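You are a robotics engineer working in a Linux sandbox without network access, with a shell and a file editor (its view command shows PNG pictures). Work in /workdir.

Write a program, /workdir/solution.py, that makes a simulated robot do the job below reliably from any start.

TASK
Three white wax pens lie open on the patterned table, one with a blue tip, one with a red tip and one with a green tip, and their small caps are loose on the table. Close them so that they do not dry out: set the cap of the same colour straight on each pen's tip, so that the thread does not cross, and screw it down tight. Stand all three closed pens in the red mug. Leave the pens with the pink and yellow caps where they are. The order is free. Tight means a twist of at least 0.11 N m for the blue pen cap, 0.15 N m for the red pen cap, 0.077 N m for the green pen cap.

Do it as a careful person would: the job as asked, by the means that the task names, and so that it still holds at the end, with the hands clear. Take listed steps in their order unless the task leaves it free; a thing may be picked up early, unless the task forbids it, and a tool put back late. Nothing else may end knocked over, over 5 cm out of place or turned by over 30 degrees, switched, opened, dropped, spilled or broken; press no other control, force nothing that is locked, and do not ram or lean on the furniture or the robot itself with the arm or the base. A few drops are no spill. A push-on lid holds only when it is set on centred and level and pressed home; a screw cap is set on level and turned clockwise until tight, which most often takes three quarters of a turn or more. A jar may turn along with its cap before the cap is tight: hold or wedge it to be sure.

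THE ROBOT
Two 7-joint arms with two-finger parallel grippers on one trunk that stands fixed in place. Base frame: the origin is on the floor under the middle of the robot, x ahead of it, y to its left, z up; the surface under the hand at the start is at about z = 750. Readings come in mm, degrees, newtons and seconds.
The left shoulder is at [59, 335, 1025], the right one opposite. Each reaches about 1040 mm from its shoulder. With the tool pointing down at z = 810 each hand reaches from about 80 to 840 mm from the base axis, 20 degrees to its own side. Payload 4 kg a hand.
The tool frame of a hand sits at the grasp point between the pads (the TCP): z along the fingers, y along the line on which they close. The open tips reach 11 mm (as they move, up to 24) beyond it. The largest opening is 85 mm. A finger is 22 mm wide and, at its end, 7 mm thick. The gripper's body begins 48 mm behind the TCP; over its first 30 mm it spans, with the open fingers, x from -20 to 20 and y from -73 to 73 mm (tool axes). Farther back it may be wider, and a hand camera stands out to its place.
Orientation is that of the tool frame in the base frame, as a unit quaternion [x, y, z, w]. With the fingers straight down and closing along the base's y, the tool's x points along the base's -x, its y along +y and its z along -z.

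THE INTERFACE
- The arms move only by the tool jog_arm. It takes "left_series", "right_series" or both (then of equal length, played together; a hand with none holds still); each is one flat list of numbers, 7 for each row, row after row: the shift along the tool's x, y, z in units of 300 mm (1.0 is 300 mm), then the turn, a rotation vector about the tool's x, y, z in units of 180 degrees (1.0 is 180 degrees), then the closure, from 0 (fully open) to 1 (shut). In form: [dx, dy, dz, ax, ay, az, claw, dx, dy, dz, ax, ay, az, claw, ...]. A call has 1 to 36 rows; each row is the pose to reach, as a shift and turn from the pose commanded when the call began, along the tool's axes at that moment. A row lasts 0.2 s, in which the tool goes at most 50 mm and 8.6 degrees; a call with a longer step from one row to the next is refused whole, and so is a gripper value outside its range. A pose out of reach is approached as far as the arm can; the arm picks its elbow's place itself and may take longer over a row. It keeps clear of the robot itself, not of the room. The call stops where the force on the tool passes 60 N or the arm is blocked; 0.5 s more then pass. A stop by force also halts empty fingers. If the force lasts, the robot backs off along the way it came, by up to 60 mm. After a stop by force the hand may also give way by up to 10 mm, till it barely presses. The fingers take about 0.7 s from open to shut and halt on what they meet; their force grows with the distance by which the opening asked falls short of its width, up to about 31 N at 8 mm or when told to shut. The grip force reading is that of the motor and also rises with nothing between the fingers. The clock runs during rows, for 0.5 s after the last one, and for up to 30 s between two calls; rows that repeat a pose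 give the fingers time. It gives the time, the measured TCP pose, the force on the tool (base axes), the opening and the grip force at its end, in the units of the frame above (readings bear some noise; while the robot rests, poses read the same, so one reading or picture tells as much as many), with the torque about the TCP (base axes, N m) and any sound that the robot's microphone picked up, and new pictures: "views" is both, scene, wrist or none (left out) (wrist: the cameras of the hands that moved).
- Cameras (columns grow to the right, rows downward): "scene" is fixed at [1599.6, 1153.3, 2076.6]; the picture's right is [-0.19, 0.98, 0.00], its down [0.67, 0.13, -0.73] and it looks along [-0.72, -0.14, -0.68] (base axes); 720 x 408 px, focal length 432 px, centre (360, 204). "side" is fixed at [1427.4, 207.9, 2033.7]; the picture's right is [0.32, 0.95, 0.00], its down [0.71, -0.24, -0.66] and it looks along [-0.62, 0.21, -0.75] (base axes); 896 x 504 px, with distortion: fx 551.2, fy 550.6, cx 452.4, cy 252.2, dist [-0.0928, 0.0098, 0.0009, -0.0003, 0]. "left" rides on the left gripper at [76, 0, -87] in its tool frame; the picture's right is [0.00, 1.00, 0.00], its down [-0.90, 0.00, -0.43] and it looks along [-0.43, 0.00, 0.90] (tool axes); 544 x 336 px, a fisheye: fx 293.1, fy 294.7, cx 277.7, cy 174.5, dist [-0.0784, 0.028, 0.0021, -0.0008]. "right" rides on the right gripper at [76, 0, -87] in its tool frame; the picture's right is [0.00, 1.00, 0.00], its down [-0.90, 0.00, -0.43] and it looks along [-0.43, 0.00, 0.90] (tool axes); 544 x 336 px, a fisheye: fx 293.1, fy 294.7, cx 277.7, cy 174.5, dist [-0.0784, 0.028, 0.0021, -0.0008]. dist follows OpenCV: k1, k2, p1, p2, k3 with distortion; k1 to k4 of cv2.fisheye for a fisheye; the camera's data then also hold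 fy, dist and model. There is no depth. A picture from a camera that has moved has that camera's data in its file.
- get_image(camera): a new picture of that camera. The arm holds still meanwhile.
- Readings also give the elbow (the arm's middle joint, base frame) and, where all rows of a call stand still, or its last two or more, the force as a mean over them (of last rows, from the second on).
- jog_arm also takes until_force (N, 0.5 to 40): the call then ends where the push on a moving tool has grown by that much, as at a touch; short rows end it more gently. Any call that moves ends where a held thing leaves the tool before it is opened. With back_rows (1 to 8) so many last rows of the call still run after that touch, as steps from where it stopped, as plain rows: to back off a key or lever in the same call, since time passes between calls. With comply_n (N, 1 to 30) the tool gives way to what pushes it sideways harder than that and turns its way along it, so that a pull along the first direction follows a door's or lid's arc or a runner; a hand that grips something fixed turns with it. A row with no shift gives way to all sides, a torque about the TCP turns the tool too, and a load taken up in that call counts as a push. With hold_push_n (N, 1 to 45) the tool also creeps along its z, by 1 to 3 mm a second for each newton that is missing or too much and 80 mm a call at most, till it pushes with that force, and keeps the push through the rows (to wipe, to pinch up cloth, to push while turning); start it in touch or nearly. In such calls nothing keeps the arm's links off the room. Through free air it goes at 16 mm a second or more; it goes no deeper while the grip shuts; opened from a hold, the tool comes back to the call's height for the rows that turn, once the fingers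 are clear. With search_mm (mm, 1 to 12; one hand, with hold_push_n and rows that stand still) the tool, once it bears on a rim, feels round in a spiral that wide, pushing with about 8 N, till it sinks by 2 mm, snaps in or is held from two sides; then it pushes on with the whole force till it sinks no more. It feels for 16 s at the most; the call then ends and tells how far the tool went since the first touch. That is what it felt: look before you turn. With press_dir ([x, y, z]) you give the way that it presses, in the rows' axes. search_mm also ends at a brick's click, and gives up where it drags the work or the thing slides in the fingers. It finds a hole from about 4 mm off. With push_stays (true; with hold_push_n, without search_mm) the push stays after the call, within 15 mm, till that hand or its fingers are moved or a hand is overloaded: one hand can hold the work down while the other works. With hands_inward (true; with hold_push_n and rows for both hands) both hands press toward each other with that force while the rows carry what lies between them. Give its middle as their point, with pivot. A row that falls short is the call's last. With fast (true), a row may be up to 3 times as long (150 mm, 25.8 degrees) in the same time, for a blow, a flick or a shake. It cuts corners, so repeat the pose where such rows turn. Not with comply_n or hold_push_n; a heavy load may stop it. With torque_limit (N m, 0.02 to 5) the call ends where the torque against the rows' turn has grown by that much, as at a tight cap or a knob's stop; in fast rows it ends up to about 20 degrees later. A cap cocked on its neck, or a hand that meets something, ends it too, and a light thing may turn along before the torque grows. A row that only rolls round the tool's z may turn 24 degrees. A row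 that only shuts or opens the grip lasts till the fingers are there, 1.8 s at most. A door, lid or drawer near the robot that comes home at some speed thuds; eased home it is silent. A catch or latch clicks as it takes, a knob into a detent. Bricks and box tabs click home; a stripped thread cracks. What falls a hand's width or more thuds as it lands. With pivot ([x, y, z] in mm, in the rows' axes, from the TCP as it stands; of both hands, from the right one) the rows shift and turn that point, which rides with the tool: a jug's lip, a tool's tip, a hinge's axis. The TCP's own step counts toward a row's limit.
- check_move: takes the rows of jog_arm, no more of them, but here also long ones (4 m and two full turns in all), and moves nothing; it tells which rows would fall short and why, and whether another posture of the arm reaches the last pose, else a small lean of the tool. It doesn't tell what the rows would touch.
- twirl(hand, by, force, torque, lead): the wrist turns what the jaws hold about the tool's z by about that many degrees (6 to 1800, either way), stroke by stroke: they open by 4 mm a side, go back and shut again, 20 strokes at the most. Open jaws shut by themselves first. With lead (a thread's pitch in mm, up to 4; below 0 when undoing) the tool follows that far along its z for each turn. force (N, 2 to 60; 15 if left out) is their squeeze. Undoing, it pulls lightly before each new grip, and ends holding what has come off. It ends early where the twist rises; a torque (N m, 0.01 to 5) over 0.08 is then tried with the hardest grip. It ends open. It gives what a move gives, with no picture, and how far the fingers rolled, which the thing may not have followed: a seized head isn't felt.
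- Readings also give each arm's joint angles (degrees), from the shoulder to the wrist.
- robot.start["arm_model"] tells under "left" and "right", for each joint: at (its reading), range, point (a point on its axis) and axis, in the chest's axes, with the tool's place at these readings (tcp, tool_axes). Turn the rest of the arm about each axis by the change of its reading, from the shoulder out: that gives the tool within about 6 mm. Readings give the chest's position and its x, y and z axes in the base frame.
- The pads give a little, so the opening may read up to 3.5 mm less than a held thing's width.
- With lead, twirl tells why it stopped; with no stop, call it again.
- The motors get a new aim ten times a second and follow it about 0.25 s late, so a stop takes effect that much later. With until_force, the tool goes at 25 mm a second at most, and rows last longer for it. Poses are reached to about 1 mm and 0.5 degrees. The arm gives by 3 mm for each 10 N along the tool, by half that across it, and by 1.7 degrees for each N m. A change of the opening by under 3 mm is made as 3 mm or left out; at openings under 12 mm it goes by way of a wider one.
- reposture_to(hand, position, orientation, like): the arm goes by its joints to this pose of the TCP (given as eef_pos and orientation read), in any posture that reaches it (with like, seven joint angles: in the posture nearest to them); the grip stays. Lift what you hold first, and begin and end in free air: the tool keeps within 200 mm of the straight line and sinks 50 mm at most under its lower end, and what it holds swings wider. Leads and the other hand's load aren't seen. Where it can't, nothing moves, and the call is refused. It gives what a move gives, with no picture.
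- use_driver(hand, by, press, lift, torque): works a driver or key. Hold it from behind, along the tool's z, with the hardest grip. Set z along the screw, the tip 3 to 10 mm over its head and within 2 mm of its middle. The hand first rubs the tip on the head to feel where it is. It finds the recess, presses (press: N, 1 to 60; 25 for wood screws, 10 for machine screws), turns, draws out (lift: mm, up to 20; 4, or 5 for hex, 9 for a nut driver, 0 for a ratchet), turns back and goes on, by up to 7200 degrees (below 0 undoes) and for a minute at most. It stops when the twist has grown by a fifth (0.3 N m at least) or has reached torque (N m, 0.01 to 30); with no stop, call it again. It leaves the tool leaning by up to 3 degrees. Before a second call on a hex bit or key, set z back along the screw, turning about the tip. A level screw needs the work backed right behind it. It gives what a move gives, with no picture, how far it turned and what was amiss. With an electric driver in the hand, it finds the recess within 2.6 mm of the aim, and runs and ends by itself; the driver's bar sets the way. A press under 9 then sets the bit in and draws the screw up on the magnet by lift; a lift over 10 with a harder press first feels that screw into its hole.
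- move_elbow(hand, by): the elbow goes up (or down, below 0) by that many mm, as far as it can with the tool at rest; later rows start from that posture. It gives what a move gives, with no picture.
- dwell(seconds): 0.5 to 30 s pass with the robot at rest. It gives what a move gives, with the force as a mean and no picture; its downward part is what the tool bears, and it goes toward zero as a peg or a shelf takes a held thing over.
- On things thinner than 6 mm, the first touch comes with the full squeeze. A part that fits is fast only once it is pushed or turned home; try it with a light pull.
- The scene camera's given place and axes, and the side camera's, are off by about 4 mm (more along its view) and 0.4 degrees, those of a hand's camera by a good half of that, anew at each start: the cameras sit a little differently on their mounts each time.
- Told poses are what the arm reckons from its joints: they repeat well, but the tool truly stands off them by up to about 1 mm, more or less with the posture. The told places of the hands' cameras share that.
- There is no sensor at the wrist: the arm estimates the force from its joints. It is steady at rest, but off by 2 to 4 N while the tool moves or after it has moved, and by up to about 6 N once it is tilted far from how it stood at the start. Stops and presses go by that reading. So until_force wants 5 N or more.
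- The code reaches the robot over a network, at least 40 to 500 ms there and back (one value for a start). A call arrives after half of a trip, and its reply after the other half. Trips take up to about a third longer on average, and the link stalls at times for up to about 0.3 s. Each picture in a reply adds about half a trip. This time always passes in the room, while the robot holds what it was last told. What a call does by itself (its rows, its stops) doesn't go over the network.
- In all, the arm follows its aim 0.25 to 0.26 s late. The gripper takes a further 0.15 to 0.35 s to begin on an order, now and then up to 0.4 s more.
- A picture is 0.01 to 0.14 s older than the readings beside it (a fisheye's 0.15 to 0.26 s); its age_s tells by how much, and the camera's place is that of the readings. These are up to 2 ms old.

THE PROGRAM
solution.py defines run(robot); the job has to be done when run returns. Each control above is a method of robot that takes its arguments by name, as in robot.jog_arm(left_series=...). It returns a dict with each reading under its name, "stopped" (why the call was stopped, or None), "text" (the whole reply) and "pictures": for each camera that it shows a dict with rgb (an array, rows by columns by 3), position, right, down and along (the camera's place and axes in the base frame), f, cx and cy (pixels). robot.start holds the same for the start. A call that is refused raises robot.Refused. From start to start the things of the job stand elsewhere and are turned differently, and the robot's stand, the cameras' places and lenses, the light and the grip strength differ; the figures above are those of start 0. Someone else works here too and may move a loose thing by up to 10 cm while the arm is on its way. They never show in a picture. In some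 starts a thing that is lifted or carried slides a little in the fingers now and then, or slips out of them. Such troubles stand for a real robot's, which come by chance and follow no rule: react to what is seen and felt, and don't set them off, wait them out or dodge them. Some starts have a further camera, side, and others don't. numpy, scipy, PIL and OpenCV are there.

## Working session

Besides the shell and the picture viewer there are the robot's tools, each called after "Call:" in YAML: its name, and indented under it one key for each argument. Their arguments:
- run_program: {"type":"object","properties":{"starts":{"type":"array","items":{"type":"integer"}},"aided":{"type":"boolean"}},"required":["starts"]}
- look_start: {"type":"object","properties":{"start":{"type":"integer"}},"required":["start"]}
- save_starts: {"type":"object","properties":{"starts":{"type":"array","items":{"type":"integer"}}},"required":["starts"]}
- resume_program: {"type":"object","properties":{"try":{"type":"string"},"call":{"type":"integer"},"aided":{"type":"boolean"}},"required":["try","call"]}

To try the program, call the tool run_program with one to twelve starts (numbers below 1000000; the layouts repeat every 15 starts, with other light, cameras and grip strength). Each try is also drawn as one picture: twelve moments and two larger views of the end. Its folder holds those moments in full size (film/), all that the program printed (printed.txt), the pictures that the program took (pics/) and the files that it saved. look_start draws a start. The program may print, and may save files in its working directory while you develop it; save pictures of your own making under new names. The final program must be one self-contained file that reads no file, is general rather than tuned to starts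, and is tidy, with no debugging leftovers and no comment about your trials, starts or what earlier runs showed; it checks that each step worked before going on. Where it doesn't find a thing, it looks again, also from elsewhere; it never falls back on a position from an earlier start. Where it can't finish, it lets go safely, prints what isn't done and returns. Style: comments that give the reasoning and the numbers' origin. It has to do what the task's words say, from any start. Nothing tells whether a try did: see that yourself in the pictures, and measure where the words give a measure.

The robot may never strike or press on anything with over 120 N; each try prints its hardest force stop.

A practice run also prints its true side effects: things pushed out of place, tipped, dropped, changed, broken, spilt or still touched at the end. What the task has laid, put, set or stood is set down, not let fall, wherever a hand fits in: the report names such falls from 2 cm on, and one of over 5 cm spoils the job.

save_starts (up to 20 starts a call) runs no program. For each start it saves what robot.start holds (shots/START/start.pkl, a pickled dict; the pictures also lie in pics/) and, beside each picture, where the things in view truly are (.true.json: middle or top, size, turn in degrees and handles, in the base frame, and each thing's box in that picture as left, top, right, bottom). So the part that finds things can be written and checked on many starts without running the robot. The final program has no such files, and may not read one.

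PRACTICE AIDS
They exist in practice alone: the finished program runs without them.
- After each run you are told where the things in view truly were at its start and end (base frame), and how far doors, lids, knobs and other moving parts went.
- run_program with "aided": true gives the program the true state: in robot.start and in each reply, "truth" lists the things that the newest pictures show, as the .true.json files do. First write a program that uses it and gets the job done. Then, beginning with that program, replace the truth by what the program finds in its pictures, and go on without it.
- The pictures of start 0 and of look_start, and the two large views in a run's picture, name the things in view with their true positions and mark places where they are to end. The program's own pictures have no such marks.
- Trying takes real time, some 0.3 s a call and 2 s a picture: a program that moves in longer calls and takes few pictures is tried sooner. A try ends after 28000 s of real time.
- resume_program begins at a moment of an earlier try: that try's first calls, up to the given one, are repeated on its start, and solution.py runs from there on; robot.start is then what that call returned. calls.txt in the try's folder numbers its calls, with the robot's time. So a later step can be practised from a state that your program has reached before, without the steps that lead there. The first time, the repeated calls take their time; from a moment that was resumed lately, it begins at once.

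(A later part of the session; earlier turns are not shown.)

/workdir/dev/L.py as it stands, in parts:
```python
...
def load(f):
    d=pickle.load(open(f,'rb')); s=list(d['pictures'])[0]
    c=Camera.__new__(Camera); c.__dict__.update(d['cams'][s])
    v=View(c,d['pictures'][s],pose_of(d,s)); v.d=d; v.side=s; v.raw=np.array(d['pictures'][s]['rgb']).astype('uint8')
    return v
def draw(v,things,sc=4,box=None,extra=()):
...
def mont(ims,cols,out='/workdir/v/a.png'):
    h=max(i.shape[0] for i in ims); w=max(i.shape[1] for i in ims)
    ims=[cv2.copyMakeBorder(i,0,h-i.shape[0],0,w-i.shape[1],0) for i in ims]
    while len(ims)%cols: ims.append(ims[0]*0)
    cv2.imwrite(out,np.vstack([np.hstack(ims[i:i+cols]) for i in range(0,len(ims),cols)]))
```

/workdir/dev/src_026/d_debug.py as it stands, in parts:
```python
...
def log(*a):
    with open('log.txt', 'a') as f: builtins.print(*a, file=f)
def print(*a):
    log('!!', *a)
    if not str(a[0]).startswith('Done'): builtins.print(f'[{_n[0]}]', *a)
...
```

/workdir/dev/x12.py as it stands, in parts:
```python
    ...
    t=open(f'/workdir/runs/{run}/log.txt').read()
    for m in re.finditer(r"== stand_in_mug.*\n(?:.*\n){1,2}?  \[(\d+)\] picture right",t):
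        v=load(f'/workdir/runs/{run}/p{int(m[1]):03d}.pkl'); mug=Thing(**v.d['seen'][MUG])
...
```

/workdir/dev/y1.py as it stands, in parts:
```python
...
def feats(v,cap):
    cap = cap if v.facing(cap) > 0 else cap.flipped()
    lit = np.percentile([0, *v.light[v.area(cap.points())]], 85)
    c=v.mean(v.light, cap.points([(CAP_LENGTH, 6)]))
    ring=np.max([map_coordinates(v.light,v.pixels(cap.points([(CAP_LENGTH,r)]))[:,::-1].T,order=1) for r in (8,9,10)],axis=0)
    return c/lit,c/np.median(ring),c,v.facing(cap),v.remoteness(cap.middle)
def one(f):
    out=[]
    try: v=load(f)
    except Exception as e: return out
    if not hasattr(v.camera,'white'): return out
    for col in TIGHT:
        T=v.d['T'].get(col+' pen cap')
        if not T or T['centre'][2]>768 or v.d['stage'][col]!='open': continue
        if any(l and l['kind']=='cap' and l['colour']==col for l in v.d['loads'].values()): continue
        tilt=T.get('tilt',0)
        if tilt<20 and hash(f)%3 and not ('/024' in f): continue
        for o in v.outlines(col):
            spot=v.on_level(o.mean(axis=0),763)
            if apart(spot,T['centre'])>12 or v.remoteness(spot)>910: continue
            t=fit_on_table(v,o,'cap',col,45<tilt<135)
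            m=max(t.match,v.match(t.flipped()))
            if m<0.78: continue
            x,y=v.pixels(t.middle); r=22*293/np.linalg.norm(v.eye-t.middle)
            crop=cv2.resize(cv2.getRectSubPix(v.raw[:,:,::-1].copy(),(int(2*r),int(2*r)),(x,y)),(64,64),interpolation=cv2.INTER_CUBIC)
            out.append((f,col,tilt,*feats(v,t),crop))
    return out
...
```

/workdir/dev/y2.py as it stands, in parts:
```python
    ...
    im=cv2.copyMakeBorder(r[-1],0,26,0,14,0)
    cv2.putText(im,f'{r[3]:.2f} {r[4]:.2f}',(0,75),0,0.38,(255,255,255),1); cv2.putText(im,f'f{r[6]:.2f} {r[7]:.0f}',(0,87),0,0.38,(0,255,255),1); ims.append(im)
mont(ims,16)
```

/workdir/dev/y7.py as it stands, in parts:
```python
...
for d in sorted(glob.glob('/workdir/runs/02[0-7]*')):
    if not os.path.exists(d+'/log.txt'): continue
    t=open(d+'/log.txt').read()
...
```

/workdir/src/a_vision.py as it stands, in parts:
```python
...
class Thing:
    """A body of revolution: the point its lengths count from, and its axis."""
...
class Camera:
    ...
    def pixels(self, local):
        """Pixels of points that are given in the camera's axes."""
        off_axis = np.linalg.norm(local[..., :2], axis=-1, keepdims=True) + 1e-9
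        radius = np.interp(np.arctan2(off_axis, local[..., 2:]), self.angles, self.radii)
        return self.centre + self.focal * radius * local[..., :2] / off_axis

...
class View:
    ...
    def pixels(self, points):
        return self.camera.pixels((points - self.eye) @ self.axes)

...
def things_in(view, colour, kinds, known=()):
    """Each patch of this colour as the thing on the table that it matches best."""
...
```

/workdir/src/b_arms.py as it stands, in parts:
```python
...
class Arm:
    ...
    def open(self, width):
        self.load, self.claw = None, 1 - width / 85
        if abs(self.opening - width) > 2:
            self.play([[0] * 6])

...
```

```bash
cd /workdir && grep -E 'see blue cap|^==' runs/031_start409/log.txt | sed 's/ cpu.*//' | sed -n 22,42p | cut -c1-140; grep -E 'see green cap' runs/031_start409/log.txt | sed -n '100,104p' | cut -c1-140; cd dev; cat > y8.py <<'E'
from P import *
import re
d='/workdir/runs/031_start409'; t=open(d+'/log.txt').read()
ims=[]
for col,lo in (('blue',85),('green',460)):
  ns=[int(n) for n in re.findall(r'\[(\d+)\] picture right',t) if int(n)>lo][:6]
  for n in ns:
    v=load(f'{d}/p{n:03d}.pkl')
    c=max(things_in(v,col,['cap'],[Thing(**s) for s in v.d['seen'].values()]),key=lambda t:t.match)
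    from y1 import feats
    print(n,col,np.round(feats(v,c),2),c.axis)
    im=draw(v,[],3,(*v.pixels(c.middle),33)); cv2.putText(im,str(n),(2,16),0,0.55,(0,0,255),2); ims.append(im)
mont(ims,6)
E
python3 y8.py
```

```text
      see blue cap [509.1 -98.7 761. ] axis [0.46, -0.89, -0.0] m 0.96 ERR [ 0.1 -0.7  0. ] yaw -150.0 tilt 90
== present_pen blue
== pick_up the blue cap
      see blue cap [508.5 -97.5 761. ] axis [0.5, -0.87, -0.0] m 0.96 ERR [-0.5  0.5  0. ] yaw -150.0 tilt 90
      see blue cap [509. -98. 761.] axis [0.5, -0.87, 0.0] m 0.95 ERR [0. 0. 0.] yaw -150.0 tilt 90
== put_down right
== pick_up the blue cap
      see blue cap [509.8 -99.4 761. ] axis [-0.52, -0.85, 0.0] m 0.93 ERR [-1.2  0.6  0. ] yaw 149.0 tilt 90
== put_down right
== pick_up the blue cap
      see blue cap [ 512.  -100.5  761. ] axis [-0.5, -0.86, 0.0] m 0.85 ERR [-1.   0.5  0. ] yaw 150.0 tilt 90
== put_down right
== pick_up the blue cap
      see blue cap [ 511.1 -101.4  761. ] axis [-0.52, -0.85, 0.0] m 0.90 ERR [-0.9 -0.4  0. ] yaw 149.0 tilt 90
== put_down right
== pick_up the blue cap
      see blue cap [ 512.1 -101.4  761. ] axis [-0.5, -0.87, 0.0] m 0.91 ERR [-0.9  0.6  0. ] yaw 150.0 tilt 90
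== put_down right
== pick_up the blue cap
      see blue cap [ 511.  -100.1  761. ] axis [-0.51, -0.86, 0.0] m 0.92 ERR [-1.  -0.1  0. ] yaw 150.0 tilt 90
== put_down right
98 blue [  0.58   0.82   0.52   0.26 290.26] [-0.5   0.87  0.  ]
100 blue [  0.45   0.66   0.37   0.43 193.68] [ 0.5  -0.87  0.  ]
112 blue [  0.4    0.63   0.35   0.42 191.39] [-0.52 -0.85  0.  ]
124 blue [  0.42   0.65   0.38   0.42 191.64] [-0.5  -0.86  0.  ]
136 blue [  0.4    0.61   0.33   0.43 193.1 ] [-0.52 -0.85  0.  ]
148 blue [  0.41   0.59   0.37   0.42 192.74] [-0.5  -0.87  0.  ]
462 green [  0.68   0.8    0.43   0.41 189.95] [-0.  1.  0.]
474 green [  0.63   0.95   0.41   0.43 194.09] [0.5  0.87 0.  ]
485 green [  0.62   0.9    0.39   0.42 191.37] [0.51 0.86 0.  ]
496 green [  0.63   0.92   0.4    0.43 191.52] [0.49 0.87 0.  ]
507 green [  0.61   0.9    0.41   0.43 192.94] [0.5  0.87 0.  ]
518 green [  0.61   0.89   0.37   0.42 192.46] [0.51 0.86 0.  ]
```

View /workdir/v/a.png

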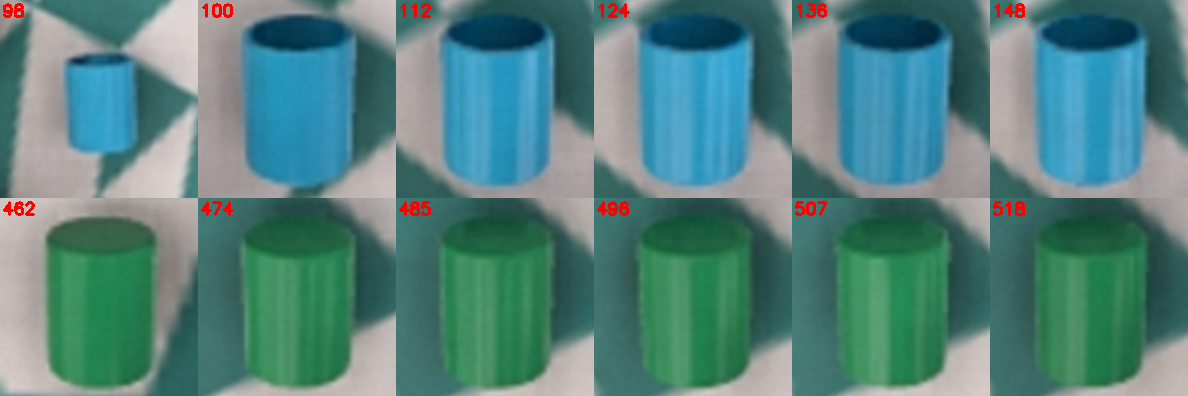

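```bash
cd /workdir && grep -vE 'see (red|green)|open pen' runs/031_start999998/log.txt | sed -n '/\[66\]/,/\[132\]/p' | sed 's/ cpu.*//' | grep -vE 'picture|dwell' | cut -c1-200 | head -70; echo; grep -vE 'see (blue|green)|open pen|mug' runs/031_start405/log.txt | sed -n '/\[56\]/,/\[74\]/p' | sed 's/ cpu.*//' | grep -v picture | cut -c1-130
```

```text
  [67] 194.2 jog_arm r [ 498.5 -131.9  945.1] op 22.4 40.0 F [ 0.7 -1.5 -0.7] [ -7  38 -25  83 -14  71 -68]
  [68] 206.5 reposture_to r [ 389.6 -329.9 1010.2] op 22.4 40.5 F [-0.3  1.1  0.5] [-49  12 -57 106  10  68 158]
== put_down left
  [70] 219.2 reposture_to l [511.3 124.9 953.5] op 0.0 40.5 F [ 0.4 -1.4 -0.6] [ -2  42 -23  72 -11  81 -61] heard: thud stopped (left hand): the held thing left the tool; the commanded pose is now th
!! Trouble: the blue cap slipped out of the left hand
== back_off
  [72] 223.4 jog_arm l [510.9 124.8 953.2] op 40.0 40.5 F [ 0.2 -1.  -0.5] [ -2  42 -23  72 -11  81 -61]
  [73] 225.1 jog_arm l [518.4 133.  974.9] op 40.0 40.5 F [ 0.2  0.  -1.5] [ -3  42 -23  69 -11  85 -61]
  [74] 235.5 reposture_to l [ 659.9   -0.1 1010.4] op 40.0 40.5 F [ 0.7 -0.5 -1.5] [ 19  46 -26  49  21  73 126]
  [75] 237.4 jog_arm l [ 659.6    0.  1009.9] op 85.3 40.5 F [ 0.2 -0.5 -0.6] [ 19  46 -26  49  21  73 127]
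      see blue cap [662.5  73.6 761. ] axis [-0.59, 0.81, -0.0] m 0.89 ERR [-0.5  0.6  0. ] yaw -127.0 tilt 91
  [77] 248.5 reposture_to l [745.5  40.7 945.1] op 85.3 40.5 F [ 0.6 -1.1 -0.3] [ 14  58 -25  38  18  72 -50]
  [79] 253.5 jog_arm l [745.5  40.6 945.3] op 40.0 40.5 F [ 0.5 -0.9 -0.2] [ 14  58 -25  38  18  72 -50]
  [80] 255.4 jog_arm l [771.5  22.4 833.3] op 40.0 40.5 F [ 0.8  0.2 -1.4] [ 16  69 -23  33  18  66 -47]
  [82] 258.4 jog_arm l [771.4  22.3 833.5] op 30.8 40.5 F [ 0.8  0.2 -1.4] [ 16  69 -23  33  18  66 -47]
  [83] 259.7 jog_arm l [770.6  21.8 833.7] op 30.8 40.5 F [ 0.1 -1.5 -1.5] [ 16  68 -23  36  18  63 -49]
  [84] 263.0 jog_arm l [782.5  12.2 780.7] op 30.8 40.5 F [-0.4 -0.6  0.8] [ 17  74 -22  31  18  61 -48]
  [85] 264.7 jog_arm l [782.5  12.1 781. ] op 22.4 40.5 F [-0.5 -0.4  1. ] [ 17  74 -22  31  18  61 -48]
  [86] 266.5 jog_arm l [763.7  27.  865.6] op 22.4 40.5 F [ 0.4 -1.  -1.1] [ 15  65 -24  37  19  65 -50]
== present_pen blue
  [87] 273.7 reposture_to l [480.1 292.2 880.2] op 22.4 40.5 F [ 1.5 -1.9 -0.6] [-13  29 -26 105  16  49  75]
  [88] 277.3 jog_arm l [479.6 292.9 879.9] op 22.4 40.5 F [-0.7  0.  -1.4] [-59  85 -52  85 -20  77 128]
== pick_up the blue cap
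  [89] 282.0 reposture_to r [643.9  60.7 944.8] op 22.4 40.5 F [0.3 0.9 0.2] [ 27  59 -26  33  23  84  85]
      see blue cap [662.9  74.3 761. ] axis [-0.59, 0.81, 0.0] m 0.93 ERR [-0.1  1.3  0. ] yaw -127.0 tilt 91
  [91] 286.3 jog_arm r [656.3  68.  833.1] op 22.4 40.5 F [-0.7 -0.2  0. ] [ 26  65 -25  41  24  70  83]
      see blue cap [662.6  73.8 761. ] axis [-0.59, 0.81, 0.0] m 0.92 ERR [-0.4  0.8  0. ] yaw -127.0 tilt 91
  [93] 289.1 jog_arm r [655.8  69.1 833.6] op 22.4 40.5 F [-0.5 -0.6  0.6] [ 26  65 -25  41  24  70  84]
  [94] 292.5 jog_arm r [663.5  74.6 791.2] op 22.4 40.5 F [-1.1  0.5  1.3] [ 26  68 -24  41  24  66  83] stopped in row 13 (right hand): the force on the tool changed by as much as was asked; the comm
!! Trouble: the fingers met something above the blue cap
== back_off
  [96] 296.4 jog_arm r [660.9  72.6 815.1] op 22.4 40.5 F [-0.2  0.3 -1.1] [ 26  66 -24  41  24  68  83]
  [97] 298.4 jog_arm r [645.5  62.4 945.7] op 22.4 40.5 F [-0.1  1.2 -0.5] [ 27  58 -26  35  22  82  85]
== pick_up the blue cap
  [98] 308.3 reposture_to r [644.4  60.2 945.1] op 22.4 40.5 F [-1.5  0.2  0.1] [ 28  58 -24  34  20  83 -94]
      see blue cap [663.2  74.9 761. ] axis [-0.59, 0.81, 0.0] m 0.91 ERR [-0.8  0.9  0. ] yaw -141.0 tilt 91
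  [100] 312.4 jog_arm r [655.5  69.3 832.7] op 22.4 40.5 F [-0.9 -0.5 -0.2] [ 27  65 -24  41  23  70 -96]
      see blue cap [663.3  75.2 761. ] axis [-0.59, 0.81, 0.0] m 0.90 ERR [-0.7  1.2  0. ] yaw -141.0 tilt 91
  [102] 315.3 jog_arm r [656.3  70.1 833.3] op 22.4 40.5 F [-1.1  0.6 -1. ] [ 27  65 -24  40  23  71 -96]
  [103] 318.6 jog_arm r [662.4  76.5 792.5] op 22.4 40.5 F [-0.8  0.4  2.6] [ 27  68 -23  41  23  66 -96] stopped in row 13 (right hand): the force on the tool changed by as much as was asked; the com
!! Trouble: the fingers met something above the blue cap
== back_off
  [105] 322.6 jog_arm r [660.5  73.9 815.4] op 22.4 40.5 F [-1.7  1.1 -1. ] [ 27  66 -23  40  22  68 -96]
  [106] 324.5 jog_arm r [646.8  62.7 945. ] op 22.4 40.5 F [-0.8 -0.4  0.6] [ 28  58 -23  34  19  82 -94]
== pick_up the blue cap
  [107] 326.4 jog_arm r [656.1  70.5 833.2] op 22.4 40.5 F [-0.4 -0.8 -1.4] [ 27  65 -23  40  22  71 -96]
      see blue cap [663.3  75.2 761. ] axis [-0.6, 0.8, 0.0] m 0.89 ERR [-0.7  1.2  0. ] yaw -141.0 tilt 91
  [109] 330.0 jog_arm r [644.6  85.3 832.4] op 22.4 40.5 F [-0.4  0.6 -0.6] [  38   65  -14   40   30   73 -106]
  [110] 333.1 jog_arm r [659.3  80.7 791.1] op 22.4 40.5 F [-1.4  0.   1. ] [  37   68  -13   41   30   68 -107] stopped in row 12 (right hand): the force on the tool changed by as much as was asked; 
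!! Trouble: the fingers met something above the blue cap
== back_off
  [112] 337.1 jog_arm r [652.7  84.4 814.4] op 22.4 40.5 F [-1.4 -0.3 -0.1] [  38   66  -13   40   30   70 -106]
  [113] 339.0 jog_arm r [617.  102.1 945.9] op 22.4 40.5 F [-1.7 -0.4  0.1] [  42   59  -12   33   27   85 -104]
== pick_up the blue cap
  [114] 349.5 reposture_to r [644.7  61.5 945.1] op 22.4 40.5 F [ 0.9 -0.2  0. ] [ 27  58 -26  34  22  83  85]
      see blue cap [664.5  74.3 761. ] axis [-0.59, 0.8, 0.0] m 0.95 ERR [0.5 0.3 0. ] yaw -141.0 tilt 91
  [116] 353.4 jog_arm r [657.2  68.3 832.7] op 22.4 40.0 F [-0.2  0.7  0.4] [ 26  65 -24  40  23  71  84]
      see blue cap [664.1  74.3 761. ] axis [-0.6, 0.8, 0.0] m 0.95 ERR [0.1 0.3 0. ] yaw -141.0 tilt 91
  [118] 356.5 jog_arm r [645.8  84.6 832.4] op 22.4 40.0 F [-1.2  0.1 -0.3] [ 38  65 -15  40  32  72  74]
  [119] 359.9 jog_arm r [660.6  81.1 792.6] op 22.4 40.5 F [-3.1 -0.4  3.7] [ 36  68 -15  41  32  68  74] stopped in row 13 (right hand): the force on the tool changed by as much as was asked; the com
!! Trouble: the fingers met something above the blue cap
== back_off
  [121] 363.8 jog_arm r [654.   83.6 813.2] op 22.4 40.5 F [-1.8 -0.4 -0.2] [ 37  67 -15  40  31  70  74]
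  [122] 365.7 jog_arm r [618.2 100.7 945.7] op 22.4 40.5 F [-1.5  0.8  0.2] [ 40  59 -16  33  30  85  76]
== pick_up the blue cap
  [123] 367.3 reposture_to r [645.7  60.6 944.6] op 22.4 40.5 F [-0.6 -0.5  0. ] [ 28  59 -24  32  20  84  87]
      see blue cap [663.8  74.4 761. ] axis [-0.59, 0.81, 0.0] m 0.97 ERR [-0.2  0.4  0. ] yaw -141.0 tilt 91
  [125] 371.1 jog_arm r [657.5  69.2 833.3] op 22.4 40.5 F [-0.8  0.3 -0.3] [ 27  65 -22  41  21  70  84]
      see blue cap [664.   74.5 761. ] axis [-0.59, 0.8, 0.0] m 0.97 ERR [-0.   0.5  0. ] yaw -141.0 tilt 91
  [127] 374.0 jog_arm r [656.7  70.  833.5] op 22.4 40.5 F [-0.8 -0.1 -0.3] [ 27  65 -22  39  21  71  85]

  [56] 156.1 jog_arm l [542.3 -41.5 825.1] op 39.9 39.9 F [0.2 1.2 1.8] [ 18  68 -24  42  -4  87 -60]
  [57] 158.0 jog_arm l [590.7 -14.3 923.5] op 39.9 39.9 F [0.4 1.2 1.5] [ 21  76 -22   4  -4 117 -61] left hand out of reach, appr
  [58] 160.4 reposture_to l [591.5 187.4 945.2] op 39.9 39.9 F [0.  1.1 2.3] [ -1  60 -23  38  -1 107 -45]
      see red cap [508.2 142.4 761. ] axis [0.87, 0.5, 0.0] m 1.00 ERR [-0.8  0.4  0. ] yaw -60.0 tilt 90
  [60] 173.2 reposture_to l [ 389.9  330.5 1009.9] op 39.9 39.9 F [0.  1.  0.1] [-49  12 -57 106  11  68 158]
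  [61] 178.0 reposture_to r [426.   95.2 945.4] op 39.9 39.9 F [-0.3 -0.4 -0.7] [ 38  27 -26 104  50  34 114]
      see red cap [509.2 141.4 761. ] axis [-0.86, -0.5, 0.0] m 1.00 ERR [ 0.2 -0.6  0. ] yaw -60.0 tilt 90
  [63] 184.2 reposture_to r [ 389.8 -330.1 1010.1] op 39.9 39.9 F [ 0.4  0.  -0.2] [-48  11 -55 106  10  67 159]
  [64] 195.4 reposture_to l [591.1 189.3 944.6] op 39.9 39.9 F [0.  1.7 2.9] [ -1  59 -22  38  -2 106 -45]
      see red cap [508.4 142.2 761. ] axis [0.86, 0.5, 0.0] m 1.00 ERR [-0.6  0.2  0. ] yaw -60.0 tilt 90
  [66] 208.2 reposture_to l [ 389.7  330.1 1010.5] op 39.9 39.9 F [1.3 0.7 0.4] [-50  12 -59 106  11  68 158]
  [67] 213.0 reposture_to r [427.   95.2 945.4] op 39.9 39.9 F [-0.5 -0.2 -1.3] [ 37  27 -27 104  50  34 114]
      see red cap [509.1 140.9 761. ] axis [-0.87, -0.5, 0.0] m 1.00 ERR [ 0.1 -1.1  0. ] yaw -60.0 tilt 90
  [69] 219.3 reposture_to r [ 389.9 -330.1 1010.6] op 39.9 39.9 F [ 0.   0.7 -1.1] [-48  11 -56 106  10  68 159]
  [70] 230.5 reposture_to l [590.7 187.8 944.8] op 39.9 39.9 F [1.3 2.1 3. ] [ -1  60 -23  38  -1 107 -45]
      see red cap [508.3 142.2 761. ] axis [0.86, 0.5, 0.0] m 1.00 ERR [-0.7  0.2  0. ] yaw -60.0 tilt 90
  [72] 243.6 reposture_to l [ 390.2  330.  1010.3] op 39.9 39.9 F [ 0.7 -0.1  1.2] [-49  12 -57 106  10  68 158]
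  [73] 248.3 reposture_to r [426.7  94.5 945.3] op 39.9 39.9 F [-0.8 -0.6 -1.5] [ 38  27 -26 104  49  34 114]
```

```bash
cd /workdir/dev && sed -i "s/if tilt<20 and hash(f)%3 and not ('\/024' in f): continue/if tilt<20 and hash(f)%6: continue/; s/>=12)/>=12 and not ('031_start409' in f and int(f.split('\/p')[-1][:-4])>150 and hash(f)%8))/" y1.py && OMP_NUM_THREADS=1 python3 y1.py && cat > y6.py <<'E'
from P import *
R=pickle.load(open('y1.pkl','rb'))
S=sorted((r for r in R if r[6]>0.6 and 0.46<(r[3]+r[4])/2<0.76 and r[2]>20),key=lambda r:r[3]+r[4]); ims=[]
for r in S:
    im=cv2.copyMakeBorder(cv2.resize(r[-1],(96,96),interpolation=cv2.INTER_CUBIC),0,38,0,4,0)
    cv2.putText(im,f'{r[3]:.2f} {r[4]:.2f} t{r[2]}',(0,107),0,0.38,(255,255,255),1); cv2.putText(im,f'f{r[6]:.2f} {r[7]:.0f}',(0,119),0,0.38,(0,255,255),1); cv2.putText(im,r[0].split('start')[-1][:-4],(0,131),0,0.38,(0,255,255),1); ims.append(im)
mont(ims,12)
E
python3 y6.py;  grep -vE 'see ' ../runs/031_start999998/log.txt | sed -n '/\[127\]/,/\[131\]/p' | cut -c1-200
```

```text
880
  [127] 374.0 jog_arm r [656.7  70.  833.5] op 22.4 40.5 F [-0.8 -0.1 -0.3] [ 27  65 -22  39  21  71  85]
  [128] 377.5 jog_arm r [663.5  73.6 784. ] op 22.4 40.5 F [-1.7  0.   7.8] [ 27  68 -22  42  22  65  84]
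  [129] 379.4 jog_arm r [665.2  73.1 784.6] op 22.4 21.9 F [2.  0.6 6.5] [ 27  69 -22  41  22  65  84]
  [130] 381.2 jog_arm r [663.3  73.1 859.2] op 22.4 21.9 F [-1.2  0.7 -1.9] [ 28  65 -22  35  21  75  86]
== put_down right cpu 38 real 744
  [131] 382.9 jog_arm l [479.8 331.5 879.7] op 22.4 21.6 F [-0.2 -1.  -3.1] [-61  86 -51  80 -18  83 127]
```

View /workdir/v/a.png

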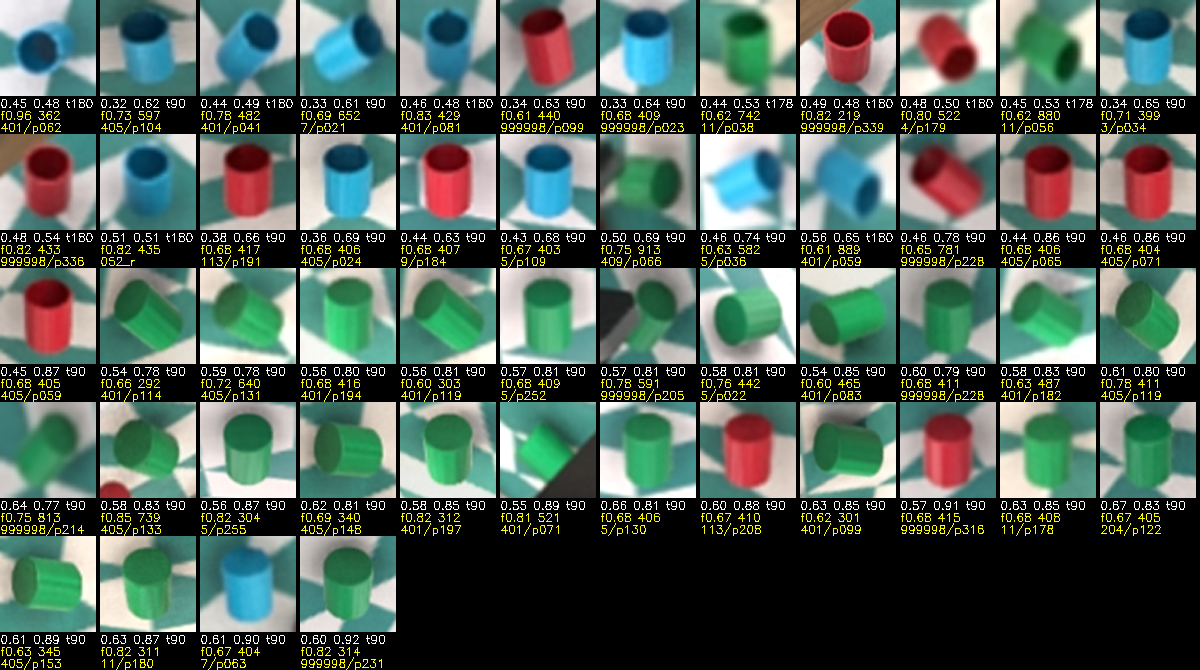

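```bash
cd /workdir && ls src dev runs | head -120 && cat src/build.sh && wc -l src/*.py
```

```text
dev:
L.py
P.py
base0.py
base1.py
c1.py
c2.py
c_job_old.py
draw.py
e1.py
e2.py
e3.py
e4.py
e5.py
e6.py
e7.py
ed.py
final_check.py
k1.py
k2.py
kin.py
m.py
mounts.pkl
moved.py
mp.py
s.sh
solution_026.py
src_021
src_026
t1.py
t2.py
t3.py
t4.py
t5.py
t6.py
t6b.py
t7.py
t8.py
t9.py
v1.py
v1_0.pkl
v1_30.pkl
v1s.py
v2.py
v3.py
v4.py
v5.py
v6.py
v7.py
w1.py
w2.py
w3.py
w4.py
w5.py
w6.py
w7.py
w8.py
x1.py
x10.py
x11.py
x12.py
x2.py
x3.pkl
x3.py
x4.py
x5.py
x6.py
x7.py
x8.py
x9.py
y1.pkl
y1.py
y2.py
y3.py
y4.py
y5.py
y6.py
y7.py
y8.py

runs:
002_start0
003_start0
004_start0
005_start0
006_start0
007_start0
010_start7
011_start0
011_start7
012_start1
012_start10
012_start11
012_start12
012_start13
012_start2
012_start3
012_start4
012_start5
012_start6
012_start8
012_start9
013_start3
014_start3
015_start3
016_start2
016_start5
017_start3
017_start7
017_start9
018_start1
018_start11
018_start14
018_start2
018_start4
018_start9
019_start11
020_start11
020_start3
020_start5
#!/bin/bash
cd /workdir/src
if [ "$1" = final ]; then cat a_vision.py b_arms.py c_job.py | grep -v '#DBG' > ../solution.py
else cat a_vision.py b_arms.py c_job.py d_debug.py $2 | grep -v '^from [ab]_' > ../solution.py; fi
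python3 -m py_compile ../solution.py && wc -l ../solution.py
  497 src/a_vision.py
  171 src/b_arms.py
  698 src/c_job.py
   63 src/d_debug.py
 1429 total
```

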